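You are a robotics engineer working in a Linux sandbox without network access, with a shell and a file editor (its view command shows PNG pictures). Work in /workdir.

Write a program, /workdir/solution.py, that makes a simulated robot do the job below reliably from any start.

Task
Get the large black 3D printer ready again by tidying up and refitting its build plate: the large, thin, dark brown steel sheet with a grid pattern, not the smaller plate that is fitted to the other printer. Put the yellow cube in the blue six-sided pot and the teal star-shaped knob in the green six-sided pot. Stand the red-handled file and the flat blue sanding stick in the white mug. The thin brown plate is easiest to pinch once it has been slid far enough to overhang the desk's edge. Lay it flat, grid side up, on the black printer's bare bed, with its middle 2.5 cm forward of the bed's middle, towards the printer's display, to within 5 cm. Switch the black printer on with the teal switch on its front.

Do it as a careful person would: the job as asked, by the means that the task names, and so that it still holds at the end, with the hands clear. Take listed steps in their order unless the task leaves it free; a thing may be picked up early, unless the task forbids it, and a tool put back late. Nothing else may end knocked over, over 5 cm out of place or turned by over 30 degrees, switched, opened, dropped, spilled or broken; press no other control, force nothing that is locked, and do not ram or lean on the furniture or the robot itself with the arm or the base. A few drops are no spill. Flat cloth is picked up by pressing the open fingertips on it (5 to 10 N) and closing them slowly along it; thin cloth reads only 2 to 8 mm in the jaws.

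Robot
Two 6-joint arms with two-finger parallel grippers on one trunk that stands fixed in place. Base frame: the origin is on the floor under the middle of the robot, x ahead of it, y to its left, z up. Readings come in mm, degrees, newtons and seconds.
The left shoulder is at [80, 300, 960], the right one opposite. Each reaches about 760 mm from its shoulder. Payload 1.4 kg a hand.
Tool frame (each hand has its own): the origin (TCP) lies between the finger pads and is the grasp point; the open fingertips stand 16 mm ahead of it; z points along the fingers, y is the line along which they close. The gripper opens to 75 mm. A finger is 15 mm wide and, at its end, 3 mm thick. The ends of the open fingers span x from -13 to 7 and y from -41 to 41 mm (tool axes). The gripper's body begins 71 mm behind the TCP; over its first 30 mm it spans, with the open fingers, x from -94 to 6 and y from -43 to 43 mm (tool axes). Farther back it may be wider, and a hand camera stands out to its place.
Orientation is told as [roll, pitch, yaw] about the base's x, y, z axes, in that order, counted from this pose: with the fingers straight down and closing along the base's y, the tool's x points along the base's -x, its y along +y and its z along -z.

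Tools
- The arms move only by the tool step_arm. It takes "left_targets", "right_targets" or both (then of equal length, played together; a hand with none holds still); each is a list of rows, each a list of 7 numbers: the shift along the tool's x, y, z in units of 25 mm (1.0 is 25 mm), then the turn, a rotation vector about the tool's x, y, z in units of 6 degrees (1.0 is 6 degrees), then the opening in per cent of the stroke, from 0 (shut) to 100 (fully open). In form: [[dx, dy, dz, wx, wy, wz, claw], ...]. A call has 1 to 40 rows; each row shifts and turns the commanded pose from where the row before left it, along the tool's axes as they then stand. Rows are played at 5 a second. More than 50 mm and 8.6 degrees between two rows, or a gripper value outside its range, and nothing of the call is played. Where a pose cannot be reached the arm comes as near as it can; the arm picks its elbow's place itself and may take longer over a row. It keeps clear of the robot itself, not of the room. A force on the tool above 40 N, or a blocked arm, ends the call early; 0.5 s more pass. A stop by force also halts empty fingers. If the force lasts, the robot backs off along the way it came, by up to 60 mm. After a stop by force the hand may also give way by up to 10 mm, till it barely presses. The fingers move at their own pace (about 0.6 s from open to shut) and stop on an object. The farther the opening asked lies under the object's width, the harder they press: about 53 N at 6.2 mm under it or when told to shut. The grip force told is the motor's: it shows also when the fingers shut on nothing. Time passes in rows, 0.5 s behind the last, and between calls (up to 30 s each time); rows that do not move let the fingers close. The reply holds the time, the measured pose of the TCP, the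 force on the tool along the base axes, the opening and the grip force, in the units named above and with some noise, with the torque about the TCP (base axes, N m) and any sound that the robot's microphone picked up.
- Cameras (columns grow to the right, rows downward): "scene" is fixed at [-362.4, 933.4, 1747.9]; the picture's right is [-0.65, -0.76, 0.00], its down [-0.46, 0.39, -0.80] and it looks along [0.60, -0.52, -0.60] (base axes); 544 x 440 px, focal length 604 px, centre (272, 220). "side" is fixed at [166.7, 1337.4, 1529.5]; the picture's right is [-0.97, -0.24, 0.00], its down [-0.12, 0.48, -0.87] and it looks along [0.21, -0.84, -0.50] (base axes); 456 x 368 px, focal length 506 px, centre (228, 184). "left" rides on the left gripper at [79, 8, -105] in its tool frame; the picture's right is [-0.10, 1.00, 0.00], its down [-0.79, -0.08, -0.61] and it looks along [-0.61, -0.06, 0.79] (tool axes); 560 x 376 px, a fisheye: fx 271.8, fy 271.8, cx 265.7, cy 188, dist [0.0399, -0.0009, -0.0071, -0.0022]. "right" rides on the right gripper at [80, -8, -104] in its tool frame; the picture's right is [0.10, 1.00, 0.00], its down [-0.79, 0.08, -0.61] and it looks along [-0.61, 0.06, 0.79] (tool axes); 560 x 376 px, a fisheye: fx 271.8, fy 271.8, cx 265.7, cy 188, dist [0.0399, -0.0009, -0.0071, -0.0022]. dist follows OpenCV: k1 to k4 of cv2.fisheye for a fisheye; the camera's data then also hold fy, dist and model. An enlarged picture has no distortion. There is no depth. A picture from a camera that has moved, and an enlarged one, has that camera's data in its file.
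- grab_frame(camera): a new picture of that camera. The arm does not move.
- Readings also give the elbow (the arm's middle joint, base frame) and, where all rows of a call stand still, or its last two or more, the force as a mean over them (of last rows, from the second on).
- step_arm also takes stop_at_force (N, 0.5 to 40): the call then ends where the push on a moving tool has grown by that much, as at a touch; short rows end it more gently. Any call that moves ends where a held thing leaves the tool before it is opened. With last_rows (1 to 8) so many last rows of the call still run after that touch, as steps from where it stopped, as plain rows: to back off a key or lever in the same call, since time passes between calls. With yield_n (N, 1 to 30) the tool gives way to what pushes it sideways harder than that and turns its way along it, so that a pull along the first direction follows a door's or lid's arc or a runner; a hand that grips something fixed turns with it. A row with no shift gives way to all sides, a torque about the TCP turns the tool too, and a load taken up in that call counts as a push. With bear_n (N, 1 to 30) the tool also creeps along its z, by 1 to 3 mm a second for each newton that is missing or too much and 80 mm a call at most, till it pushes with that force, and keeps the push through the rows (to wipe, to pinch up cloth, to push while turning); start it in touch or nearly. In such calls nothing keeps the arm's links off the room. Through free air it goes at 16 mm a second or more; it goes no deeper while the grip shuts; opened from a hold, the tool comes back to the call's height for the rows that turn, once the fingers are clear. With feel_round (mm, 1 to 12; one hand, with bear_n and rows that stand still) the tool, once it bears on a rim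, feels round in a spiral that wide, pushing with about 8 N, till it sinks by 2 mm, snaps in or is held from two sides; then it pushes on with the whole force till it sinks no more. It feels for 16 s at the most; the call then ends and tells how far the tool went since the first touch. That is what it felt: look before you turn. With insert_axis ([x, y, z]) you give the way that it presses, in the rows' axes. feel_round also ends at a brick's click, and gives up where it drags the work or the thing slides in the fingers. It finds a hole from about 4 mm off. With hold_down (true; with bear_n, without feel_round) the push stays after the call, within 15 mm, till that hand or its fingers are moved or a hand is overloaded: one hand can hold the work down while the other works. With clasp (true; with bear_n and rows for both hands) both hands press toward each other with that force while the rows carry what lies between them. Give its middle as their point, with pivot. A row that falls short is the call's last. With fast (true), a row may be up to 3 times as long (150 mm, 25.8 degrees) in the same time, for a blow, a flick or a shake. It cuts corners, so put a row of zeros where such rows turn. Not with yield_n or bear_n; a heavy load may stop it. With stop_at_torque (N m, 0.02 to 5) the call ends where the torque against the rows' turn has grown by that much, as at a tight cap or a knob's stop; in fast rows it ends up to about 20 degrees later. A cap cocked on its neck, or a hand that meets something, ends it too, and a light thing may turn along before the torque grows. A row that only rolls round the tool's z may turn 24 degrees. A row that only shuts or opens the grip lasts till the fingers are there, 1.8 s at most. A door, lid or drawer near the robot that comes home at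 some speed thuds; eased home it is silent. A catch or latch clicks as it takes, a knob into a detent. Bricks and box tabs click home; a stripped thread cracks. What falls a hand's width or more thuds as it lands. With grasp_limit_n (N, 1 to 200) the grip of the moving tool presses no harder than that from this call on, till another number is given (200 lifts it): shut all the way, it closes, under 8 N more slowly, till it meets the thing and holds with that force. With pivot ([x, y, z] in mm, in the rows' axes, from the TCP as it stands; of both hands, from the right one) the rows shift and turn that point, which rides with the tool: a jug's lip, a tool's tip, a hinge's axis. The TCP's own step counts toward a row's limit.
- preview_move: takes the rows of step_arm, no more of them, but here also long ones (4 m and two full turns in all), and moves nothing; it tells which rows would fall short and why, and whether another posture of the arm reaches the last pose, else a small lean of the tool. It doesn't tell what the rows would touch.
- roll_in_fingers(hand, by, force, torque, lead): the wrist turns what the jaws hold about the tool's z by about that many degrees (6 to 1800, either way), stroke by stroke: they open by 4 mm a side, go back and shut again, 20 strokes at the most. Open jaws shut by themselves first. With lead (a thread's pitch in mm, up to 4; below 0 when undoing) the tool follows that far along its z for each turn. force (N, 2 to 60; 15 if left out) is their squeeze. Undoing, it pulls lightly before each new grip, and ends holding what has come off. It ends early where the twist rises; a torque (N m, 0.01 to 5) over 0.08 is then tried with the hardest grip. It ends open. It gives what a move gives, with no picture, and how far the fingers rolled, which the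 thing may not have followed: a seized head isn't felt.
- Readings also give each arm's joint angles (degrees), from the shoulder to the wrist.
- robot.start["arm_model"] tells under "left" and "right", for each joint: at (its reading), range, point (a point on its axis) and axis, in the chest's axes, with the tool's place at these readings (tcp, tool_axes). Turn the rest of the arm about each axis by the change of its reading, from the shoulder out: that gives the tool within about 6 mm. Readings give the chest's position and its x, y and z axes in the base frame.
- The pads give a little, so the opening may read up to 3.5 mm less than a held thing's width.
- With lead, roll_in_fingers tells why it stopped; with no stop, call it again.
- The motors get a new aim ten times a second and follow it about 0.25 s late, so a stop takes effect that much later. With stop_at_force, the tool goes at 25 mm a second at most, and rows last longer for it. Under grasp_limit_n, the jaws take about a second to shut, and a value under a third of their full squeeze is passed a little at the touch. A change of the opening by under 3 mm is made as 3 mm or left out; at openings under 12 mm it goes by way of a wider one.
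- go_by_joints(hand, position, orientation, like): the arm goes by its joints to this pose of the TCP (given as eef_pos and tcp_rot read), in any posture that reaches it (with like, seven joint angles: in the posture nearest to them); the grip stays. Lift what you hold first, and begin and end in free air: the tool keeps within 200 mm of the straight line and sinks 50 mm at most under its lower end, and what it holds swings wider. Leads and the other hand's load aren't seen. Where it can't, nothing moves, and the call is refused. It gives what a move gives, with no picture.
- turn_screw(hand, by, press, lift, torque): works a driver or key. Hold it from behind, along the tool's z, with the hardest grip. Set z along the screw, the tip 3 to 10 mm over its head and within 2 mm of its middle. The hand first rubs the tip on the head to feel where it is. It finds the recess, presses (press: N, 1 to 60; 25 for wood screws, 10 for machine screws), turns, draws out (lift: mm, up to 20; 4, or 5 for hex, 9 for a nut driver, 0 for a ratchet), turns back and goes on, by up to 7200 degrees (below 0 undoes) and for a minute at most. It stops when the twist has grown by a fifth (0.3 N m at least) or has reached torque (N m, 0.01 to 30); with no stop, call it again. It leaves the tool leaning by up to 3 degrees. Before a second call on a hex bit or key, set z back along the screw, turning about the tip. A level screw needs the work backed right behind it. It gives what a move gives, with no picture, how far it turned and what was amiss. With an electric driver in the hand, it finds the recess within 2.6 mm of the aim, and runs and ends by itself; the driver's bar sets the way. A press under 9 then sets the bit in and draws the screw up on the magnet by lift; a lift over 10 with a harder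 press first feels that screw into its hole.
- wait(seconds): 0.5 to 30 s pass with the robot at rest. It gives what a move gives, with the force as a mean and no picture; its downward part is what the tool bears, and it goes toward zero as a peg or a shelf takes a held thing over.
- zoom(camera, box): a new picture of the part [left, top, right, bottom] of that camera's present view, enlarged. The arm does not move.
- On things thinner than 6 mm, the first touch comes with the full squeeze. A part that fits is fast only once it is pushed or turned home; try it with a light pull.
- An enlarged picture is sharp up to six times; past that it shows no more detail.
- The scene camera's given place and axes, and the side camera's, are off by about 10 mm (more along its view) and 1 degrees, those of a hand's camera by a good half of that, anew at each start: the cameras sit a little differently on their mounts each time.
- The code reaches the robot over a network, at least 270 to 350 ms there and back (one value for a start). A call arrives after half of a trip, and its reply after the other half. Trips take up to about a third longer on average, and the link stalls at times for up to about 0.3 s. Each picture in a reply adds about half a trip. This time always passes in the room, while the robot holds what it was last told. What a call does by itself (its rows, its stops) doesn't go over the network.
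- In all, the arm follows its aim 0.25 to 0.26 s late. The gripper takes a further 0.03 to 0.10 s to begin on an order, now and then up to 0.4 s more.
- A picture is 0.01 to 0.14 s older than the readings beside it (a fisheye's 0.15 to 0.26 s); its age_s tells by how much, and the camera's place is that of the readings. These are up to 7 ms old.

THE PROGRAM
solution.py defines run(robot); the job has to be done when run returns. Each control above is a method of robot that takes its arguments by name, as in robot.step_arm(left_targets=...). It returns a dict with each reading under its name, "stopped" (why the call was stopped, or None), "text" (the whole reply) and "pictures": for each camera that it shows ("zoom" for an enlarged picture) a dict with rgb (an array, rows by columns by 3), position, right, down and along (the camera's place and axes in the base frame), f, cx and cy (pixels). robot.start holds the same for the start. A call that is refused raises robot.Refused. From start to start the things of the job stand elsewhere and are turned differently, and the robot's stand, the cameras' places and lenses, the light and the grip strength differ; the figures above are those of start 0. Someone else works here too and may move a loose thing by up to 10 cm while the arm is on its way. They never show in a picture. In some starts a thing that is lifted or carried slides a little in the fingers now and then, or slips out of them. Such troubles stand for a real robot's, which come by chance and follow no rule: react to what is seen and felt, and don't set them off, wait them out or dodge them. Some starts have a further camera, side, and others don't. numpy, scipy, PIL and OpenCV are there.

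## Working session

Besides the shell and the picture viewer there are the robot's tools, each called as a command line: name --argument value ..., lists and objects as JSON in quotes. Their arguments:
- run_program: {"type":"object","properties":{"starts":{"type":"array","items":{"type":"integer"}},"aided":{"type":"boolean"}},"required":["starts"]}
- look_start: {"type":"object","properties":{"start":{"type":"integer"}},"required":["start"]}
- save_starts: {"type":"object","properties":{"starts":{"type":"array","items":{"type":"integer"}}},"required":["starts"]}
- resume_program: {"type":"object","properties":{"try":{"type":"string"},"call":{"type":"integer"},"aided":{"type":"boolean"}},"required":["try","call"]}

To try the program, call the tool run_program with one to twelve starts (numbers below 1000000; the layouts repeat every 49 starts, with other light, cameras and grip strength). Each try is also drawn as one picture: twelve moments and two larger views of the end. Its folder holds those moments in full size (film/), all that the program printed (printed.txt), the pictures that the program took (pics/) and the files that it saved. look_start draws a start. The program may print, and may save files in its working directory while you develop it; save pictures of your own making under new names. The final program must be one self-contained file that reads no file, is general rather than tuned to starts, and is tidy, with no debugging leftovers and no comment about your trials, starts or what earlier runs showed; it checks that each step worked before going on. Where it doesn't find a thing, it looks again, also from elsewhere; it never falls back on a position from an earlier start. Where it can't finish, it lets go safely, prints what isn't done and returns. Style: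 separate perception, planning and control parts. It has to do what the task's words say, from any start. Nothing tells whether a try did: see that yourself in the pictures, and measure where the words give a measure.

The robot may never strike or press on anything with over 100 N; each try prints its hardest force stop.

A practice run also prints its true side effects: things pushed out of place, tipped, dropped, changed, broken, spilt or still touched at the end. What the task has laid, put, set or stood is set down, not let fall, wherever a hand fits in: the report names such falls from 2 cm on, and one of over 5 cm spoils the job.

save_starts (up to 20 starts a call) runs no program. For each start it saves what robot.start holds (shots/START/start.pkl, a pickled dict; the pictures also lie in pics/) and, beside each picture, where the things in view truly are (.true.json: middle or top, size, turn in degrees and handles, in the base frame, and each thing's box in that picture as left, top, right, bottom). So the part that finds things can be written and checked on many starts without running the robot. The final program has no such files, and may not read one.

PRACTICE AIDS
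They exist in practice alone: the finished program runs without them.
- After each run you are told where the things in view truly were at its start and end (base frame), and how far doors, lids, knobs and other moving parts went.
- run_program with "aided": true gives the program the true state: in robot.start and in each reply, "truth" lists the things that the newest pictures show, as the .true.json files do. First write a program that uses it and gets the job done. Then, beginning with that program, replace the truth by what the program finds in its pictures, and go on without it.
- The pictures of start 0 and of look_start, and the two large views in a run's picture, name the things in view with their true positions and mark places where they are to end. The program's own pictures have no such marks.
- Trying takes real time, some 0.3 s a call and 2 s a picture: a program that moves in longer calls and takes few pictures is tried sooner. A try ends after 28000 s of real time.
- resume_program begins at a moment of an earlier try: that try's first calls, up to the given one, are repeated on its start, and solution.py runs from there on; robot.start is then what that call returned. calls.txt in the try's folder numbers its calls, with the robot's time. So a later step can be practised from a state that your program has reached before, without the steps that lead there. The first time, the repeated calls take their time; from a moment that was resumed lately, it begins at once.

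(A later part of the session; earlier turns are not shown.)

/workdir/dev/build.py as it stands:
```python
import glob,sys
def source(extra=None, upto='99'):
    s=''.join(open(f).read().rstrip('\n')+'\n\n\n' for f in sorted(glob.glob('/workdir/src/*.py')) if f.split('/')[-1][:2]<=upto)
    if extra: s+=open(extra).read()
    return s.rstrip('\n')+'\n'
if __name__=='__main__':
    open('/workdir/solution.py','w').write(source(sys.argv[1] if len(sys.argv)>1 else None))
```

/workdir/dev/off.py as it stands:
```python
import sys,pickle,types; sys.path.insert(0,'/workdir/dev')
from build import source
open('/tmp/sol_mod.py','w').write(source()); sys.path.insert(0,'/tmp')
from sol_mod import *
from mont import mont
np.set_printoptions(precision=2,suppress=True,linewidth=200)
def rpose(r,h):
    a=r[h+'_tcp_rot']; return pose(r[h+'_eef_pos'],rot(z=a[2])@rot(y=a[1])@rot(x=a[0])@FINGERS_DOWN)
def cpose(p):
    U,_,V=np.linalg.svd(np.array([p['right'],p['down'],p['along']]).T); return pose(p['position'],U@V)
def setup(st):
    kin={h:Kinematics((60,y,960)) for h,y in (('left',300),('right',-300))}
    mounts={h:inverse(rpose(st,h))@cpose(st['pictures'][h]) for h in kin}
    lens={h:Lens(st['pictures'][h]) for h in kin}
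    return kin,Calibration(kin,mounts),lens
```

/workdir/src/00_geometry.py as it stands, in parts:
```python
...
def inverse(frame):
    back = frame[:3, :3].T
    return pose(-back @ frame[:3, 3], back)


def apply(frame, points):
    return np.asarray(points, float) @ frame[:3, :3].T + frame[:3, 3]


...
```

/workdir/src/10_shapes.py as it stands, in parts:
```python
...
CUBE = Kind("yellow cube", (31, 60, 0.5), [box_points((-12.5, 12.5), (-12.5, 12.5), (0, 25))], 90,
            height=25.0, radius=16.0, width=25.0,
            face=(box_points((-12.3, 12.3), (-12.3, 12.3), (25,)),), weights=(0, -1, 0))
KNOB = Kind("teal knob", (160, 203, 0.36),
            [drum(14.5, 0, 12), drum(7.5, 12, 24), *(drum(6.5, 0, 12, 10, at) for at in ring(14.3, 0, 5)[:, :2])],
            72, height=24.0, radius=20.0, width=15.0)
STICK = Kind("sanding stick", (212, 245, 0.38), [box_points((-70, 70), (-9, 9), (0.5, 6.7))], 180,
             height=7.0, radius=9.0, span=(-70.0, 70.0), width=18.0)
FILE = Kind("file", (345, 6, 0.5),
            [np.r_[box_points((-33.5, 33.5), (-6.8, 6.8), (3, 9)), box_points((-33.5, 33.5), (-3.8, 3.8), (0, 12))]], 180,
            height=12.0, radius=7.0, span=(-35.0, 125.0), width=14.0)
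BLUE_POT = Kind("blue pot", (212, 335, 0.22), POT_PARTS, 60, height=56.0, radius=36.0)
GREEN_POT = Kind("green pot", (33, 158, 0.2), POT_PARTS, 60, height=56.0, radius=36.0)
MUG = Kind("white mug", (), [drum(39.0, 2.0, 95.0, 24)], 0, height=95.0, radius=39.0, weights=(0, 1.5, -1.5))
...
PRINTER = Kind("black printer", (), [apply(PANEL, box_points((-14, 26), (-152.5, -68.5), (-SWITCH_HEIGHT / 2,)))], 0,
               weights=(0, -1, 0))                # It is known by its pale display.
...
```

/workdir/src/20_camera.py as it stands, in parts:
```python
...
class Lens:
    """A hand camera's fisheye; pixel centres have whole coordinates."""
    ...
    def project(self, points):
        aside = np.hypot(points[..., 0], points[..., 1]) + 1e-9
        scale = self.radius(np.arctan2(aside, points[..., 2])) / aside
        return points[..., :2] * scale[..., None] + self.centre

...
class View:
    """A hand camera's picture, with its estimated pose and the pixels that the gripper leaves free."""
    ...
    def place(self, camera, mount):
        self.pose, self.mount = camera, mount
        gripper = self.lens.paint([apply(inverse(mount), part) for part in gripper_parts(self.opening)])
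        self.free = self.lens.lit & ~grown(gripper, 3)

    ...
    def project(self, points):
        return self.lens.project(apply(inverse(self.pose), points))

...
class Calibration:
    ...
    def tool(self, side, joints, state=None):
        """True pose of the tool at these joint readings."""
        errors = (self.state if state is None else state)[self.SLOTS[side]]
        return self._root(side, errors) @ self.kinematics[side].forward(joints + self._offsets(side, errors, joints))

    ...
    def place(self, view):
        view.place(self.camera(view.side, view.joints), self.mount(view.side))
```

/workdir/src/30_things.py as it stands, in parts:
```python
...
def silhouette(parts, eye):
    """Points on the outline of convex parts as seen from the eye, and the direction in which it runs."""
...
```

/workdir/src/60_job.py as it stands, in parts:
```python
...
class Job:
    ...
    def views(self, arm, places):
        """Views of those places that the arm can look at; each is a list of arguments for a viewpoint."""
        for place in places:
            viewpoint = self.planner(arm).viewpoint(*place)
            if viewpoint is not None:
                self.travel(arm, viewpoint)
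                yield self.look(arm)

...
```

```bash
cd /workdir; cat runs/011_start0/out.txt; ls runs/011_start0 runs/011_start0/pics | head -100
```

```text
   1.9 #1  st r [ 354.3 -301.2  968.9] F [-0.1  0.2 -1.4] w 0.0 err [-0.4 -0.3 -0.9] 0.2
   3.8 #2  st l [393.7 299.  949.6] F [-1.4  0.2 -2.2] w 0.0 err [-0.7 -0.5 -1.3] 0.3
   3.8 #2  find_printer
   5.6 #3    tr r [ 376.2 -314.3 1047.6] F [ 0.   0.5 -2.5] w 0.0 err [-0.4  0.2 -0.7] q [-3.  9. 77. 80. -0.  2.]
   5.6 #4    look 0 plate False [0. 0. 0.]
   5.6 #4      find black printer 1.00 [ 394.5 -149.7  744.4] -2
   9.0 #5  tr r [ 250.  -539.2  998.2] F [ 5.  -4.9  3.5] w 0.0 err [-0.   0.8 -1.8] q [-51.   7.  91.  71.   0.  -2.]
   9.0 #5  survey
   9.0 #5    find_plate left
  11.2 #6      tr l [ 394.1  171.5 1016.7] F [ 2.3 -0.4  0. ] w 0.0 err [-1.2 -0.7  0.3] q [-21.  22.  67.  81.  -0.  -1.]
  11.2 #7      look 1 plate False [0. 0. 0.]
  14.5 #8    tr l [ 548.8  366.8 1034.6] F [-3.7 -0.9 -0.7] w 0.0 err [0.2 0.1 1.5] q [ 8. 45. 30. 80. -0. -1.]
  14.5 #9    look 2 plate False [456.2 174.5   2.1]
  17.5 #10    tr l [ 361.4  402.1 1021.7] F [4.9 1.8 2.4] w 0.0 err [ 0.1 -0.4 -1.5] q [19.  6. 89. 71. -0. -1.]
  17.5 #11    look 3 plate True [454.  173.8  -0.2]
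  17.5 #11    calibrate left
  20.0 #12      tr l [374.5 398.1 919.6] F [-3.4 -1.1 -0.5] w 74.4 err [-2.6  0.1 -1.4] q [17. 24. 90. 68.  0. -3.]
  20.0 #13      look 4 plate True [453.6 171.8  -0.4]
  23.4 #14      tr l [466.  338.7 921. ] F [-11.4  -2.3  -2. ] w 74.4 err [-0.8 -0.3  1.2] q [ 14.  42.  63.  81.  -8. -61.]
  23.4 #15      look 5 plate True [453.9 172.2  -0.3]
  23.4 #15        fingers True [ 1.  -0.2  0.   0.1  0.   0.6]
  29.1 #16      tr l [445.  171.  918.6] F [ 0.1 -0.3 -0.8] w 74.4 err [-1.   1.  -3.3] q [-25.  41.  64.  80.   4.  51.]
  29.1 #17      look 6 plate True [455.4 171.5  -0.6]
  29.1 #17      find yellow cube 1.00 [508.1 256.5 741. ] 2
  29.1 #17      find yellow cube 1.00 [508.8 253.5 741. ] 0
  29.1 #17      find yellow cube 1.00 [509.1 251.6 741. ] 0
  29.1 #17      find yellow cube 1.00 [509.3 252.4 741. ] -0
  29.1 #17      find yellow cube 1.00 [511.3 250.5 741. ] -0
  29.1 #17      find teal knob 0.83 [510.6 186.4 741. ] 56
  29.1 #17      find teal knob 0.86 [508.5 183.8 741. ] -18
  29.1 #17      find teal knob 0.85 [508.4 181.8 741. ] 53
  29.1 #17      find teal knob 0.64 [508.4 183.2 741. ] -22
  29.1 #17      find teal knob 0.59 [510.2 180.8 741. ] -17
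  29.1 #17      find file 0.71 [389.  240.9 741. ] -89
  29.1 #17      find file 0.92 [388.1 243.9 741. ] -90
  29.1 #17      find file 0.88 [388.4 241.4 741. ] -90
  29.1 #17      find file 0.79 [389.6 242.8 741. ] -90
  29.1 #17      find file 0.88 [391.6 241.2 741. ] -90
  29.1 #17      find sanding stick 0.96 [445.3 204.1 741. ] 92
  29.1 #17      find sanding stick 0.99 [443.9 203.9 741. ] 90
  29.1 #17      find sanding stick 0.97 [444.1 201.5 741. ] 90
  29.1 #17      find sanding stick 0.73 [444.6 202.3 741. ] 90
  29.1 #17      find sanding stick 0.88 [445.9 201.6 741. ] 89
  29.1 #17      find blue pot 0.94 [391.8 393.  740. ] -25
  29.1 #17      find blue pot 0.94 [393.5 391.3 739.9] 34
  29.1 #17      find blue pot 0.84 [393.5 391.4 740. ] -27
  29.1 #17      find green pot 1.00 [490.  534.6 740. ] -10
  29.1 #17      find green pot 0.87 [491.7 533.2 740. ] -7
  29.1 #17      find white mug 0.65 [688.  504.7 740. ] -3
  29.1 #17      find white mug 0.81 [700.1 493.2 740. ] 2
  29.1 #17  pick yellow cube
  34.7 #18    tr l [481.3 256.  816.8] F [ 0.5 -0.5 -0.3] w 47.6 err [-1.8  0.2 -3.3] q [ -6.  34. 100.  29.   3. -10.]
  34.7 #19    look 7 plate True [456.6 172.   -0.4]
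  34.7 #19      find yellow cube 1.00 [511.6 251.8 741. ] -0
  40.1 #22    st l [504.4 250.7 768.1] F [-5.8  1.9 -1.1] w 47.6 err [-1.  -1.1 -0.3] 0.5
  41.5 #23       TRUTH test cube [504.0, 252.0, 754.0] -90.0 0 [741.0, 766.0] None
  41.5 #23    grip (0,) l [505.2 251.  768.9] F [-0.3  1.2 -0.7] w 24.0
  43.6 #24       TRUTH test cube [503.0, 252.0, 805.0] -90.0 0 [792.0, 817.0] None
  43.6 #24    st l [504.1 253.  819.8] F [-3.8  0.9 -2.4] w 24.0 err [-1.3  1.2 -3.6] 0.6
  43.6 #24  put_in_pot yellow cube
  46.0 #25       TRUTH test cube [383.0, 392.0, 833.0] -74.0 1 [821.0, 846.0] None
  46.0 #25    tr l [384.  391.4 849.1] F [-0.9 -1.   2.1] w 24.0 err [-1.7  0.1 -1.9] q [ 16.  14. 121.  28.   1.  -2.]
  46.0 #26    look 8 plate True [456.3 172.2  -0.4] held [ 3.5  0.  28.4] [  -0.6 -160.2   -0.1]
  46.0 #26      find blue pot 0.71 [396.2 391.7 739.9] -24
  48.5 #27       TRUTH test cube [388.0, 392.0, 816.0] -73.0 1 [803.0, 828.0] None
  49.8 #28       TRUTH test cube [388.0, 391.0, 816.0] -72.0 1 [803.0, 828.0] None
  51.0 #29       TRUTH test cube [390.0, 391.0, 817.0] -73.0 0 [804.0, 829.0] None
  51.0 #29    st l [391.  389.7 832.8] F [ 0.7  0.7 -2.2] w 24.0 err [ 0.9 -0.2  0.5] 0.4
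  53.3 #30       TRUTH test cube [390.0, 390.0, 774.0] -72.0 1 [761.0, 786.0] None
  53.3 #30    st l [390.2 389.7 789.6] F [-0.3 -0.4  1.9] w 24.0 err [ 0.1 -0.2  0.8] 0.3
  54.5 #31       TRUTH test cube [389.0, 388.0, 756.0] -72.0 0 [744.0, 769.0] None
  54.5 #31       TRUTH printed plant pot-22 [388.0, 391.0, 768.0] -174.0 0 [740.0, 796.0] None
  54.5 #31    grip (33.0,) l [390.3 389.5 789.6] F [-0.1  0.4  2. ] w 33.0
  56.9 #32    st l [390.  389.7 849.5] F [-1.8 -0.6 -2.5] w 33.0 err [-0.1 -0.2 -1.3] 0.5
  56.9 #32  locate blue pot
  59.0 #33    tr l [403.9 385.9 903.1] F [-6.2 -1.5 -0.4] w 0.0 err [-0.1  0.6  0.1] q [14. 30. 85. 67.  0. -3.]
  59.0 #34    look 9 plate True [456.3 172.1  -0.4]
  59.0 #34      find blue pot 0.90 [396.1 390.5 739.9] -25
  59.0 #34    inside True
  59.0 #34  pick teal knob
  62.1 #35    tr l [484.  189.5 822.5] F [2.5 0.7 1.9] w 37.0 err [-1.7 -0.2 -1.2] q [-14.  36.  95.  31.  -0.  -2.]
  62.1 #36    look 10 plate True [456.3 172.   -0.4]
  62.1 #36      find teal knob 0.65 [511.6 181.5 741. ] -17
  65.3 #37    st l [507.2 182.  773.1] F [-4.4  2.   1.6] w 37.0 err [ 0.2 -0.6  1.1] 0.2
  66.5 #38    grip (0,) l [508.9 181.8 772.9] F [-3.1  0.6  2. ] w 14.0
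  68.5 #39       TRUTH printed star knob [502.0, 183.0, 802.0] -90.0 1 [790.0, 814.0] None
  68.5 #39    st l [506.2 183.2 822.3] F [-2.8  0.7 -3.2] w 14.0 err [-0.8  0.6 -4.7] 0.4
  68.5 #39  put_in_pot teal knob
  72.0 #40       TRUTH printed star knob [484.0, 536.0, 836.0] -48.0 1 [824.0, 848.0] None
  72.0 #40    tr l [488.4 535.2 856.1] F [-5.3 -4.1  0.1] w 14.2 err [0.8 1.9 1.2] q [29. 43. 74. 44.  1. -2.]
  72.0 #41    look 11 plate False [456.3 172.   -0.4] held [ 8.6  0.  30.9] [   5.4 -159.5   -1.1]
  72.0 #41      find green pot 0.54 [492.5 534.4 739.9] -10
  74.4 #42       TRUTH printed star knob [486.0, 535.0, 817.0] -48.0 1 [805.0, 829.0] None
  75.6 #43       TRUTH printed star knob [485.0, 533.0, 815.0] -48.0 1 [803.0, 828.0] None
  76.8 #44       TRUTH printed star knob [484.0, 533.0, 811.0] -48.0 0 [799.0, 823.0] None
  76.8 #44    st l [488.8 532.4 831.6] F [6.1 2.8 0.1] w 14.2 err [-1.2 -0.6 -4.7] 0.3
  79.1 #45       TRUTH printed star knob [488.0, 536.0, 780.0] -47.0 1 [767.0, 792.0] None
  79.1 #45    st l [492.1 534.2 799.2] F [-4.4 -2.6  1.9] w 14.2 err [2.1 1.2 6.4] 0.6
  80.6 #46       TRUTH printed star knob [485.0, 532.0, 756.0] -42.0 0 [744.0, 768.0] None
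  80.6 #46       TRUTH printed plant pot-12 [485.0, 533.0, 768.0] -99.0 0 [740.0, 796.0] None
  80.6 #46    grip (23.0,) l [492.5 534.5 799.1] F [0.5 0.1 0.9] w 23.2
  82.8 #47    st l [491.3 533.1 854.9] F [ 0.9  0.6 -1.2] w 23.2 err [1.3 0.  0. ] 0.1
  82.8 #47  locate green pot
  84.6 #48    tr l [486.1 520.6 904.3] F [5.3 3.9 1.8] w 0.0 err [ 1.  -0.4  1.9] q [27. 57. 36. 80.  1. -3.]
  84.6 #49    look 12 plate True [456.1 172.   -0.4]
  84.6 #49      find green pot 0.80 [493.7 531.2 739.8] -8
  84.6 #49    inside True
  84.6 #49  pick file
  88.3 #50    tr l [386.5 252.6 816.7] F [ 5.6  1.3 -2.1] w 36.0 err [-1.6  0.8 -1.5] q [  4.  25. 117.  41.  -9. -88.]
  88.3 #51    look 13 plate True [456.1 171.9  -0.3]
  88.3 #51      find file 0.53 [391.3 241.7 741. ] -91
  91.5 #52    st l [390.2 240.8 759.5] F [-0.1  0.7  4. ] w 36.0 err [-1.1  0.5  0.6] 0.1
  92.8 #53       TRUTH hand file [383.0, 198.0, 747.0] -92.0 0 [741.0, 753.0] None
  92.8 #53       TRUTH build plate [437.0, 173.0, 746.0] -90.0 0 [740.0, 752.0] None
  92.8 #53    grip (0,) l [390.2 240.4 759.6] F [-0.3  1.4  3.3] w 13.0
  94.8 #54       TRUTH hand file [384.0, 198.0, 797.0] -92.0 0 [791.0, 804.0] None
  94.8 #54    st l [390.8 241.4 810.1] F [ 1.2  0.  -3.6] w 13.0 err [-0.4  1.2 -3.8] 0.5
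  94.8 #54  stand_in_mug file
  94.8 #54    locate white mug
  98.8 #55         TRUTH hand file [536.0, 592.0, 889.0] -164.0 45 [828.0, 949.0] None
  98.8 #55      tr l [565.1 597.9 928.1] F [-2.4 -0.8 -0.5] w 13.0 err [0.7 2.4 4. ] q [32. 55. 39. 52. -7. 11.]
  98.8 #56         TRUTH hand file [537.0, 592.0, 889.0] -164.0 45 [828.0, 950.0] None
  98.8 #56      look 14 plate False [456.1 171.9  -0.3] held [-11.2  -1.   27.5] [-173.8    1.5  -42.6]
  98.8 #56        find white mug 0.57 [700.5 492.4 740. ] 7
 102.3 #57       TRUTH hand file [614.0, 439.0, 940.0] 163.0 72 [862.0, 1017.0] None
 102.3 #57    tr l [625.4 429.3 983. ] F [0.6 0.9 1.7] w 13.0 err [-1.4 -0.9 -3.3] q [ 8. 29. 88.  1. 14.  6.]
 102.3 #58    look 15 plate False [456.1 171.9  -0.3] held [-9.3 -2.8 23.7] [178.8   8.1  16.7]
 104.9 #59       TRUTH hand file [636.0, 430.0, 931.0] 114.0 88 [851.0, 1010.0] None
 104.9 #59    tr l [635.  415.9 972.8] F [ 0.4 -0.8  1.7] w 13.0 err [-1.1  0.9 -3. ] q [  7.  29. 106. -33.  12.   9.]
 104.9 #60    look 16 plate False [456.1 171.9  -0.3] held [-9.1 -2.7 23.2] [178.7   7.9  14.4]
 107.7 #61       TRUTH hand file [703.0, 446.0, 926.0] 113.0 89 [846.0, 1005.0] None
 107.7 #61       TRUTH bed spring [813.0, 163.0, 884.0] -87.0 0 [874.0, 894.0] None
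 109.0 #62       TRUTH hand file [703.0, 447.0, 926.0] 111.0 89 [847.0, 1006.0] None
 109.0 #62       TRUTH bed spring [814.0, 189.0, 884.0] -97.0 0 [874.0, 894.0] None
 109.0 #62       TRUTH bed spring [813.0, 163.0, 884.0] -87.0 0 [874.0, 894.0] None
 109.0 #62    st l [701.8 435.5 967.7] F [ 0.  -1.2  0.8] w 13.0 err [-0.1  0.7 -0.1] 0.3
 110.8 #63       TRUTH hand file [700.0, 455.0, 899.0] 114.0 88 [819.0, 979.0] None
 110.8 #63       TRUTH bed spring [814.0, 189.0, 884.0] -97.0 0 [874.0, 894.0] None
 110.8 #63       TRUTH bed spring [813.0, 163.0, 884.0] -87.0 0 [874.0, 894.0] None
 110.8 #63    st l [698.9 443.6 940.7] F [ 0.5 -0.8  2.1] w 13.0 err [-0.4  0.1 -0.9] 0.5
 112.6 #64       TRUTH hand file [697.0, 462.0, 870.0] 115.0 88 [791.0, 950.0] None
 112.6 #64       TRUTH bed spring [814.0, 189.0, 884.0] -97.0 0 [874.0, 894.0] None
 112.6 #64       TRUTH bed spring [813.0, 163.0, 884.0] -87.0 0 [874.0, 894.0] None
 112.6 #64    st l [696.  450.1 911.6] F [-2.5 -1.3  2.5] w 13.0 err [-0.9 -1.6 -3.7] 0.9
 114.3 #65       TRUTH hand file [695.0, 470.0, 846.0] 114.0 88 [766.0, 925.0] None
 114.3 #65       TRUTH bed spring [814.0, 189.0, 884.0] -97.0 0 [874.0, 894.0] None
 114.3 #65    st l [693.9 458.9 887.3] F [-0.8 -0.7  1.9] w 13.0 err [-0.5 -0.8 -1.8] 0.8
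 116.1 #66       TRUTH hand file [695.0, 478.0, 826.0] 110.0 89 [746.0, 906.0] None
 116.1 #66    st l [692.6 466.4 867.4] F [-0.5  0.   2.3] w 13.0 err [ 0.6 -1.4  4.5] 0.3
 117.4 #67       TRUTH hand file [700.0, 483.0, 814.0] 122.0 55 [745.0, 883.0] None
 117.4 #67    grip (48,) l [692.8 466.6 865.4] F [-1.5 -1.3  2.2] w 48.0
 119.6 #68    st l [635.4 447.9 897.3] F [ 4.   2.1 -1.1] w 48.0 err [-0.8 -0.5 -6.4] 0.6
 119.6 #68  locate white mug
 122.2 #69    tr l [581.5 447.1 942.5] F [ 7.   1.2 -2.3] w 0.0 err [ 1.1 -0.8 -3.1] q [16. 40. 64. 43.  1. -3.]
 122.2 #70    look 17 plate False [456.1 171.9  -0.3]
 122.2 #70      find white mug 0.55 [700.4 493.6 740. ] 10
 122.2 #70    inside True
 122.2 #70  pick sanding stick
 127.3 #71    tr l [440.7 134.3 812.4] F [-7.8  5.   1.2] w 40.0 err [-3.2  2.1 -1.6] q [-34.  56.  67.  70.  15.  53.]
 127.3 #72    look 18 plate True [456.  171.9  -0.4]
 127.3 #72      find sanding stick 0.96 [446.6 201.7 741. ] 90
 132.9 #75    st l [446.7 147.6 760.2] F [-1.6 -0.4  6.1] w 39.8 err [ 0.5 -1.   3.3] 0.5
 134.2 #76       TRUTH sanding stick [438.0, 205.0, 745.0] -90.0 0 [742.0, 749.0] None
 134.2 #76       TRUTH build plate [437.0, 174.0, 746.0] -90.0 0 [740.0, 752.0] None
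 134.2 #76    grip (0,) l [444.  149.6 760. ] F [-0.1 -1.3  5.1] w 13.4
 136.2 #77       TRUTH sanding stick [440.0, 204.0, 792.0] -90.0 0 [788.0, 795.0] None
 136.2 #77    st l [445.2 148.9 807.3] F [-0.1 -0.9 -1.6] w 13.4 err [-1.   0.4 -4.7] 0.7
 136.2 #77  stand_in_mug sanding stick
 136.2 #77    locate white mug
 140.7 #78         TRUTH sanding stick [622.0, 309.0, 867.0] 17.0 54 [809.0, 926.0] None
 140.7 #78         TRUTH shaft coupler [819.0, 152.0, 949.0] -107.0 0 [936.0, 961.0] None
 140.7 #78         TRUTH model tyre [826.0, 131.0, 818.0] -106.0 0 [812.0, 824.0] None
 140.7 #78      tr l [650.  316.5 921.2] F [-1.6 -0.4 -0.1] w 13.4 err [ 1.2 -1.3 -2.9] q [ -0.  59.  33.  55.  10. -16.]
 140.7 #79         TRUTH shaft coupler [817.0, 186.0, 949.0] -90.0 0 [936.0, 961.0] None
 140.7 #79         TRUTH bed spring [813.0, 163.0, 884.0] -87.0 0 [874.0, 894.0] None
 140.7 #79         TRUTH shaft coupler [819.0, 152.0, 949.0] -107.0 0 [936.0, 961.0] None
 140.7 #79         TRUTH model tyre [823.0, 179.0, 818.0] -95.0 0 [812.0, 824.0] None
 140.7 #79         TRUTH bed spring [813.0, 136.0, 884.0] -87.0 0 [874.0, 894.0] None
 140.7 #79      look 19 plate False [456.  171.9  -0.4] held [33.4 -1.  57.1] [-173.9    1.3  -43.4]
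 140.7 #79        find white mug 0.52 [700.2 495.2 740.1] 12
 144.2 #80         TRUTH sanding stick [440.0, 470.0, 954.0] 52.0 44 [903.0, 1006.0] None
 144.2 #80      tr l [ 464.2  494.8 1005. ] F [9.2 4.  3.4] w 13.4 err [ 0.2 -0.8 -4.8] q [ 24.  29.  64.  66.  13. -28.]
 144.2 #81      look 20 plate False [456.  171.9  -0.4] held [21.3 -2.4 66. ] [-177.1   -0.7  -24.8]
 144.2 #81        find white mug 0.66 [698.9 495.4 740.1] 9
 148.9 #82       TRUTH sanding stick [577.0, 464.0, 911.0] -165.0 93 [840.0, 981.0] None
 148.9 #82    tr l [567.9 456.8 965.7] F [-0.4  0.   2.3] w 13.4 err [-1.3 -0.9 -4. ] q [ 17.  19. 118. -29.   0.  -2.]
 148.9 #83    look 21 plate False [456.  171.9  -0.4] held [21.1 -2.5 67.7] [-176.6   -0.4  -28.4]
 151.7 #84       TRUTH sanding stick [638.0, 481.0, 908.0] -171.0 93 [838.0, 978.0] None
 151.7 #84       TRUTH shaft coupler [817.0, 186.0, 949.0] -90.0 0 [936.0, 961.0] None
 151.7 #84    st l [627.4 475.1 962.2] F [-4.3 -1.1 -0.1] w 13.4 err [ 0.5 -0.6  0.3] 0.3
 153.5 #85       TRUTH sanding stick [637.0, 481.0, 881.0] -171.0 93 [811.0, 951.0] None
 153.5 #85    st l [627.3 474.4 935.4] F [-1.1  0.1  1. ] w 13.4 err [ 0.  -0.9 -0.5] 0.2
 155.3 #86       TRUTH sanding stick [637.0, 482.0, 854.0] -167.0 93 [784.0, 925.0] None
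 155.3 #86    st l [626.2 476.6 909.2] F [-0.4  0.2  3.1] w 13.4 err [-0.9  0.9 -0.3] 0.3
 157.2 #87       TRUTH sanding stick [636.0, 481.0, 828.0] -171.0 93 [758.0, 898.0] None
 157.2 #87    st l [626.5 475.2 882.5] F [0.1 1.2 2.5] w 13.4 err [-0.4 -0.7 -0.7] 0.3
 158.8 #88       TRUTH sanding stick [640.0, 483.0, 810.0] -166.0 94 [740.0, 880.0] None
 158.8 #88    st l [627.7 478.5 864.3] F [-0.2  0.   2.8] w 13.4 err [0.9 2.4 7.4] 1.2
 160.1 #89       TRUTH sanding stick [569.0, 461.0, 743.0] -163.0 180 [740.0, 747.0] None
 160.1 #89    grip (48,) l [627.2 477.7 862.9] F [-0.9 -0.1  3. ] w 48.4
 162.4 #90    st l [572.1 457.8 899.5] F [ 6.5  1.8 -4. ] w 48.4 err [ 0.5 -1.5 -3.9] 0.1
 162.4 #90  locate white mug
 165.0 #91    tr l [581.3 450.6 948.5] F [-11.6  -3.1  -3.7] w 0.0 err [2.2 0.3 2.9] q [16. 40. 63. 43.  1. -3.]
 165.0 #92    look 22 plate False [456.  171.9  -0.4]
 165.0 #92      find white mug 0.61 [699.1 490.5 740. ] -6
 165.0 #92    inside False
 165.0 #92  locate sanding stick
 168.6 #93    tr l [449.9 192.9 878.1] F [ 5.1 -1.8  1.1] w 0.0 err [-0.4  0.6 -1.5] q [-15.  43.  69.  70.   0.  -3.]
 168.6 #94    look 23 plate True [456.  171.9  -0.4]
 168.6 #94      find sanding stick 0.69 [577.5 456.7 741. ] 17
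 168.6 #94  pick sanding stick
 168.6 #94    ! the left hand cannot get at the sanding stick
 168.6 #94  let_go left
 168.6 #94  locate white mug
 172.2 #95    tr l [579.6 446.6 940.6] F [ 0.7 -0.3 -1.7] w 0.0 err [ 0.6  0.4 -4.9] q [15. 40. 64. 43.  2. -2.]
 172.2 #96    look 24 plate False [456.  171.9  -0.4]
 172.2 #96      find white mug 0.58 [699.5 494.1 740. ] -6
 172.2 #96    inside False
 172.2 #96  locate sanding stick
 174.6 #97    tr l [550.5 439.1 877.8] F [-10.3  -3.   -1.3] w 0.0 err [ 0.8 -0.6  1.9] q [16. 54. 49. 62.  1. -3.]
 174.6 #98    look 25 plate True [455.9 172.   -0.3]
 174.6 #98      find sanding stick 0.87 [576.3 458.5 741. ] 17
 174.6 #98  pick sanding stick
 174.6 #98    ! the left hand cannot get at the sanding stick
 174.6 #98  let_go left
 174.6 #98  locate white mug
 177.0 #99    tr l [578.6 449.2 939.7] F [8.  1.7 2.1] w 0.0 err [-1.1  0.  -5.9] q [16. 40. 63. 43.  2. -2.]
 177.0 #100    look 26 plate False [455.9 172.   -0.3]
 177.0 #100      find white mug 0.58 [699.  493.3 740. ] -5
 177.0 #100    inside False
 177.0 #100  locate sanding stick
 179.4 #101    tr l [549.2 441.2 878.6] F [-10.   -4.2  -1.8] w 0.0 err [ 0.6 -0.2  2.7] q [16. 54. 48. 63.  1. -3.]
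 179.4 #102    look 27 plate True [455.9 172.2  -0.2]
 179.4 #102      find sanding stick 0.88 [575.9 458.8 740.9] 17
 179.4 #102  pick sanding stick
 179.4 #102    ! the left hand cannot get at the sanding stick
 179.4 #102  let_go left
 179.4 #102  locate white mug
 181.8 #103    tr l [579.2 448.1 939. ] F [7.7 3.  2.1] w 0.0 err [ 0.1 -0.4 -6.6] q [16. 40. 64. 43.  1. -2.]
 181.8 #104    look 28 plate False [455.9 172.2  -0.2]
 181.8 #104      find white mug 0.56 [699.5 490.8 740.1] -6
 181.8 #104    inside False
 181.8 #104  locate sanding stick
 184.2 #105    tr l [549.2 440.5 878.3] F [-4.8 -1.2 -0.4] w 0.0 err [ 0.9 -1.1  2.4] q [16. 54. 48. 63.  1. -3.]
 184.2 #106    look 29 plate True [455.8 172.3  -0.2]
 184.2 #106      find sanding stick 0.87 [575.5 458.9 740.9] 17
 184.2 #106  pick sanding stick
 184.2 #106    ! the left hand cannot get at the sanding stick
 184.2 #106  let_go left
 184.2 #106  locate white mug
 186.6 #107    tr l [579.2 446.  939.4] F [3.2 0.7 0.2] w 0.0 err [-0.2 -0.5 -6.2] q [15. 40. 64. 43.  1. -2.]
 186.6 #108    look 30 plate False [455.8 172.3  -0.2]
 186.6 #108      find white mug 0.57 [698.7 490.  740.1] -6
 186.6 #108    inside False
 186.6 #108  locate sanding stick
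 189.0 #109    tr l [549.  440.6 879.6] F [-2.6 -1.7  0.1] w 0.0 err [ 1.1 -1.1  3.7] q [16. 53. 50. 62.  1. -3.]
 189.0 #110    look 31 plate True [455.8 172.4  -0.1]
 189.0 #110      find sanding stick 0.89 [575.3 459.2 740.9] 17
 189.0 #110  hand_over
 190.7 #111    tr r [ 249.2 -540.4  999.2] F [-2.   3.  -2.2] w 0.0 err [-0.8 -0.4 -0.8] q [-52.   8.  90.  72.   0.  -1.]
 190.7 #111    find_plate left
 193.8 #112      tr l [385.8 184.4 976. ] F [ 1.3  0.6 -0.8] w 0.0 err [-1.4 -1.4 -4.4] q [-19.  20.  81.  73.  -0.  -3.]
 193.8 #113      look 32 plate True [455.7 172.4  -0.1]
 193.8 #113    pinch_tab left 
 197.6 #114      tr l [316.7 173.  805.3] F [-0.9  1.8  0.2] w 50.0 err [-1.6  0.3 -3.7] q [-33.  22. 122.  39.  -0.  55.]
 197.6 #115      look 33 plate True [455.7 172.4  -0.1]
 200.6 #116      st l [317.5 173.5 758.3] F [-1.5  0.3  7.9] w 49.8 err [-0.7  0.8  4.3] 0.2
 202.3 #117      grip (0,) l [320.2 173.2 758.2] F [0.5 0.2 5.9] w 24.6
 204.9 #118    st l [286.5  76.6 758.9] F [-2.5  3.9 -0.4] w 24.6 err [3.7 2.1 1.7] 1.7
 206.2 #119    grip (50.0,) l [282.9  75.3 758.8] F [-1.4  2.2  3.1] w 49.6
 208.3 #120    st l [283.   76.5 808.4] F [ 0.3  0.5 -2.8] w 49.6 err [ 0.3  2.  -1.8] 0.4
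 213.3 #121    tr l [250.  541.5 999.1] F [-0.4 -0.8 -3.1] w 49.6 err [-0.   1.5 -0.9] q [51.  9. 90. 73.  2. -1.]
 213.3 #121  carry_plate
 213.3 #121    find_plate right
 217.9 #122      tr r [346.2   7.5 969. ] F [-2.8 -3.1 -1.1] w 0.0 err [ 0.3 -0.   1.5] q [47. 27. 71. 64. -0.  1.]
 217.9 #123      look 34 plate True [419.6  72.8  -0.8]
 217.9 #123    calibrate right
 220.3 #124      tr r [362.1  59.3 935.1] F [-6.8 -8.3 -2.5] w 75.0 err [1.  1.  1.2] q [50. 39. 60. 63.  2.  3.]
 220.3 #125      look 35 plate True [419.   72.5  -0.3]
 223.0 #126      tr r [402.5  75.9 912.1] F [-5.2 -4.8 -1.3] w 75.0 err [0.9 0.6 2.2] q [ 48.  57.  34.  76.  10. -30.]
 223.0 #127      look 36 plate True [421.7  72.9  -0.9]
 223.0 #127        fingers True [-2.7  7.2  8.1 -0.1 -0.3 -0.4]
 226.5 #128      tr r [350.   62.6 905.3] F [3.5 4.5 0.7] w 75.0 err [ 0.  -0.3 -4.4] q [51. 43. 62. 63. -6. 36.]
 226.5 #129      look 37 plate True [423.   74.7  -0.3]
 229.9 #130    tr r [ 328.8 -212.4  915.5] F [3.9 1.3 1.3] w 0.0 err [ 0.1  0.9 -1. ] q [ 18.  -8. 128.  36.   1.   4.]
 229.9 #131    look 38 plate True [422.4  74.2  -0.1]
 229.9 #131      find black printer 1.00 [ 403.  -162.2  742.3] 0
 229.9 #131    pinch_tab right 
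 233.9 #132      tr r [284.5  75.4 810.1] F [ -5.9 -10.   -0.2] w 49.8 err [-0.4  1.1  1.1] q [ 62.  53.  65.  61.   3. -26.]
 233.9 #133      look 39 plate True [421.5  73.9  -0.4]
 236.9 #134      st r [284.   75.3 758.5] F [0.2 0.  4.1] w 49.8 err [-0.1  0.4  4.5] 0.3
 238.3 #135      grip (0,) r [284.3  74.9 758.6] F [-1.4 -3.4  3.4] w 24.6
 240.4 #136    st r [282.3  73.1 768.2] F [ 0.5  2.6 -3.8] w 24.6 err [ -2.6  -1.3 -10.8] 1.3
 245.1 #139    st r [282.7  72.8 790.1] F [-0.5  1.2 -4.5] w 24.6 err [-2.1 -1.6 -0.9] 0.4
 250.6 #140    st r [ 335.6 -299.3  924.8] F [ 1.   1.3 -4.3] w 24.6 err [-6.7 -4.1  2.1] 1.6
 254.3 #141    st r [ 517.3 -299.   924.4] F [-9.2 -0.6 -6.2] w 24.6 err [-8.2 -5.3  4.4] 1.9
 257.7 #143    st r [ 524.4 -295.5  904.6] F [1.7 0.2 1.4] w 24.6 err [-1.2 -1.9  7.6] 0.4
 258.9 #144    grip (60.0,) r [ 535.  -294.2  907.2] F [3.8 1.3 1. ] w 59.6
 260.8 #145    st r [ 514.  -292.7  926.4] F [10.9  1.3  1.1] w 59.6 err [ 1.6  1.  -0.6] 0.3
 260.8 #145  seat_plate
 265.0 #146    tr r [ 480.5 -287.4 1038.6] F [ 5.5 -0.6  3.2] w 0.0 err [-0.6 -0.9 -3.4] q [ 2. 23. 64. 68.  1.  2.]
 265.0 #147    look 40 plate False [421.5  73.9  -0.4]
 265.0 #147      on bed [ 662.3 -294.4  887.8] (array([ 661.7, -292.2,  888.6]), 0.5110290283988013)
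 265.0 #147  switch_on
 268.0 #148    tr r [ 338.3 -221.   913.5] F [4.6 1.5 2. ] w 0.0 err [-0.8  2.1 -1.2] q [ 16.  -6. 126.  35.   1.   4.]
 268.0 #149    look 41 plate False [421.5  73.9  -0.4]
 268.0 #149      find black printer 1.00 [ 402.6 -162.   741.2] 0
 268.0 #149      travel -0.23096656548413236
 271.1 #150    tr r [ 357.5 -147.8  813.8] F [-0.6  0.2  2.8] w 0.0 err [-2.3 -0.5 -1.7] q [ 35.   9. 144. -10. -20.  29.]
 271.1 #151    look 42 plate False [421.5  73.9  -0.4]
 276.3 #154    st r [ 390.7 -145.   803.8] F [-1.5 -0.7 -3.5] w 0.0 err [1.9 2.2 1.8] 0.6
 279.0 #155    st r [ 387.1 -170.6  800.9] F [ 2.4  3.4 -0.6] w 0.0 err [-1.9  5.6 -1. ] 1.2
 281.2 #156    st r [ 358.9 -165.8  814. ] F [ 5.3  1.3 -4.2] w 0.0 err [-1.  -0.5 -1.5] 0.3
 284.4 #157    tr r [ 335.9 -222.4  912.2] F [-4.8 -0.8 -1.7] w 0.0 err [-2.   0.6 -1.4] q [ 16.  -7. 127.  35.   1.   3.]
 284.4 #158    look 43 plate False [421.5  73.9  -0.4]
 284.4 #158      find black printer 0.96 [ 403.5 -163.9  740.7] -0
 284.4 #158      travel 13.571011356094369
 286.1 #159  tr l [ 251.8  540.8 1001.7] F [-1.9 -1.4 -3. ] w 49.6 err [1.8 0.8 1.7] q [51.  9. 90. 73.  1. -1.]
 289.4 #160  tr r [ 250.4 -539.5  998.6] F [-3.1  4.1 -3.1] w 0.0 err [ 0.4  0.5 -1.4] q [-51.   9.  89.  72.   1.  -0.]
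 289.4 #160  end
runs/011_start0:
calls.txt
film
film.png
out.txt
pics
printed.txt
solution.py
views.pkl

runs/011_start0/pics:
000_left.json
000_left.png
000_right.json
000_right.png
000_scene.json
000_scene.png
000_side.json
000_side.png
005_right.json
005_right.png
009_left.json
009_left.png
011_left.json
011_left.png
014_left.json
014_left.png
016_left.json
016_left.png
019_left.json
019_left.png
022_left.json
022_left.png
025_left.json
025_left.png
034_left.json
034_left.png
044_left.json
044_left.png
046_left.json
046_left.png
053_left.json
053_left.png
063_left.json
063_left.png
065_left.json
065_left.png
072_left.json
072_left.png
074_left.json
074_left.png
077_left.json
077_left.png
089_left.json
089_left.png
092_left.json
092_left.png
100_left.json
100_left.png
103_left.json
103_left.png
105_left.json
105_left.png
116_left.json
116_left.png
118_left.json
118_left.png
121_left.json
121_left.png
123_left.json
123_left.png
125_left.json
125_left.png
127_left.json
127_left.png
130_left.json
130_left.png
132_left.json
132_left.png
134_left.json
134_left.png
136_left.json
136_left.png
140_left.json
140_left.png
142_left.json
142_left.png
152_right.json
152_right.png
154_right.json
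154_right.png
156_right.json
156_right.png
158_right.json
158_right.png
161_right.json
161_right.png
163_right.json
163_right.png
179_right.json
```

```bash
cd /workdir; cat dev/t4.py dev/mont.py; cat > dev/rv.py <<'EOF'
# replay helper: load the views of a run
from off import *
def load(run):
    import glob
    d=glob.glob('/workdir/runs/%s*'%run)[0]
    pics,vs=pickle.load(open(d+'/views.pkl','rb'))
    lens={h:Lens(pics[h]) for h in pics}
    out=[]
    class L(list):
        def view(s,i):
            side,raw,joints,opening,po,mount,saw,n,truth,holding,held,frames,state=s[i]
            v=View(side,lens[side],raw,joints,opening);v.place(po,mount);v.raw=raw;v.truth=truth;v.holding=holding;v.held=held;v.frames=frames;v.saw_plate=saw;v.tool=po@inverse(mount);v.state=state
            return v
    return L(vs)
KINDS={k.name:k for k in (CUBE,KNOB,STICK,FILE,BLUE_POT,GREEN_POT,MUG,PRINTER)}
def draw(v,items,scale=2):
    im=cv2.resize(v.raw,None,fx=scale,fy=scale,interpolation=cv2.INTER_CUBIC)
    for kind,frame,col in items:
        pts,_=silhouette(kind.face or kind.parts,(inverse(frame)@v.pose)[:3,3])
        if kind is FILE: pts=np.r_[pts,[[x,y,6] for x in range(35,126,4) for y in (-5,5)]]
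        for p in v.project(apply(frame,pts)):
            cv2.circle(im,(int((p[0]+.5)*scale),int((p[1]+.5)*scale)),1,col,-1)
    return im
def save(ims,cols=2,name='v/a.png'):
    h=max(i.shape[0] for i in ims);w=max(i.shape[1] for i in ims)
    rows=-(-len(ims)//cols);big=np.zeros((rows*h,cols*w,3),np.uint8)
    for k,i in enumerate(ims): big[k//cols*h:k//cols*h+i.shape[0],k%cols*w:k%cols*w+i.shape[1]]=i
    cv2.imwrite('/workdir/'+name,big[...,::-1])
EOF
cat > /tmp/a.py <<'EOF'
import sys; sys.path.insert(0,'/workdir/dev')
from rv import *
L=load('011')
ims=[]
for i in (14,15,16,19,20,21):
    v=L.view(i);k=KINDS[v.holding]
    t=v.truth['hand file' if k is FILE else 'sanding stick']
    print(i,v.tool[:3,3],v.tool[:3,2],v.held[:3,3],v.held[:3,0],{a:t[a] for a in t if a not in('name',)})
    ims.append(draw(v,[(k,v.tool@v.held,(255,255,0))],1))
save(ims,3)
EOF
python3 /tmp/a.py
```

```text
from t3 import *
def overlay(v,kind,f,half=None,size=280):
    cam=inverse(f)@v.pose;P,_=silhouette(kind.parts,cam[:3,3]);px=v.project(apply(f,P))
    c=(px.max(0)+px.min(0))/2;h=half or max(np.ptp(px,axis=0))/2*1.25+6;s=size/2/h
    M=np.array([[s,0,size/2-s*c[0]],[0,s,size/2-s*c[1]]])
    im=cv2.warpAffine((255*(v.raw/255.)**0.7).astype(np.uint8)[...,::-1],M,(size,size),flags=cv2.INTER_CUBIC)
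    for p in px@M[:,:2].T+M[:,2]: cv2.circle(im,tuple(np.round(p).astype(int).tolist()),1,(0,255,0) if kind is not GREEN_POT else (255,0,255),-1)
    return im
if __name__=='__main__':
    D={d[0][5:]:d for d in pickle.load(open('/tmp/data.pkl','rb'))};ims=[];labs=[]
    for a in sys.argv[1:]:
        k,run,i=a.split(':');v=mk(D[run][3][int(i)]);f,q=find(v,KINDS[k])
        if f is None: f=D[run][1][k]
        ims.append(overlay(v,KINDS[k],f));labs.append(a+' %.2f'%q)
    mont(ims,'v/a.png',5,1,labs)
import sys, cv2, numpy as np
def mont(files, out, cols=3, scale=1.0, labels=None):
    ims=[cv2.imread(f) if isinstance(f,str) else f for f in files]
    ims=[cv2.resize(i,None,fx=scale,fy=scale,interpolation=cv2.INTER_CUBIC if scale>1 else cv2.INTER_AREA) for i in ims]
    h=max(i.shape[0] for i in ims); w=max(i.shape[1] for i in ims)
    rows=(len(ims)+cols-1)//cols
    M=np.zeros((rows*h,cols*w,3),np.uint8)
    for k,i in enumerate(ims):
        r,c=divmod(k,cols); M[r*h:r*h+i.shape[0],c*w:c*w+i.shape[1]]=i
        lab=labels[k] if labels else (files[k].split('/')[-1][:-4] if isinstance(files[k],str) else str(k))
        cv2.putText(M,str(lab),(c*w+3,r*h+14),cv2.FONT_HERSHEY_SIMPLEX,0.5,(0,255,255),1)
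    cv2.imwrite(out,M)
if __name__=='__main__':
    mont(sys.argv[4:],sys.argv[1],int(sys.argv[2]),float(sys.argv[3]))
14 [565.03 598.07 928.04] [ 0.55  0.18 -0.81] [-11.19  -0.97  27.5 ] [ 0.89 -0.02  0.46] {'centre': [537.0, 592.0, 889.0], 'size': [160.0, 14.0, 12.0], 'yaw': -164.0, 'tilt': 45, 'foot_top_z': [828.0, 950.0]}
15 [625.51 428.84 982.35] [ 0.82  0.35 -0.46] [-9.29 -2.78 23.7 ] [0.98 0.09 0.18] {'centre': [614.0, 439.0, 940.0], 'size': [160.0, 14.0, 12.0], 'yaw': 163.0, 'tilt': 72, 'foot_top_z': [862.0, 1017.0]}
16 [634.97 415.73 971.54] [ 0.93  0.32 -0.19] [-9.11 -2.67 23.22] [0.98 0.09 0.16] {'centre': [636.0, 430.0, 931.0], 'size': [160.0, 14.0, 12.0], 'yaw': 114.0, 'tilt': 88, 'foot_top_z': [851.0, 1010.0]}
19 [649.82 316.14 920.99] [ 0.55  0.17 -0.82] [33.35 -0.99 57.07] [ 0.88 -0.02  0.47] {'centre': [622.0, 309.0, 867.0], 'size': [140.0, 18.0, 7.0], 'yaw': 17.0, 'tilt': 54, 'foot_top_z': [809.0, 926.0]}
20 [ 463.94  494.44 1004.66] [ 0.26  0.34 -0.9 ] [21.3  -2.42 65.97] [0.96 0.   0.28] {'centre': [440.0, 470.0, 954.0], 'size': [140.0, 18.0, 7.0], 'yaw': 52.0, 'tilt': 44, 'foot_top_z': [903.0, 1006.0]}
21 [567.64 456.73 964.81] [ 0.92  0.28 -0.28] [21.07 -2.53 67.67] [0.95 0.   0.31] {'centre': [577.0, 464.0, 911.0], 'size': [140.0, 18.0, 7.0], 'yaw': -165.0, 'tilt': 93, 'foot_top_z': [840.0, 981.0]}
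```

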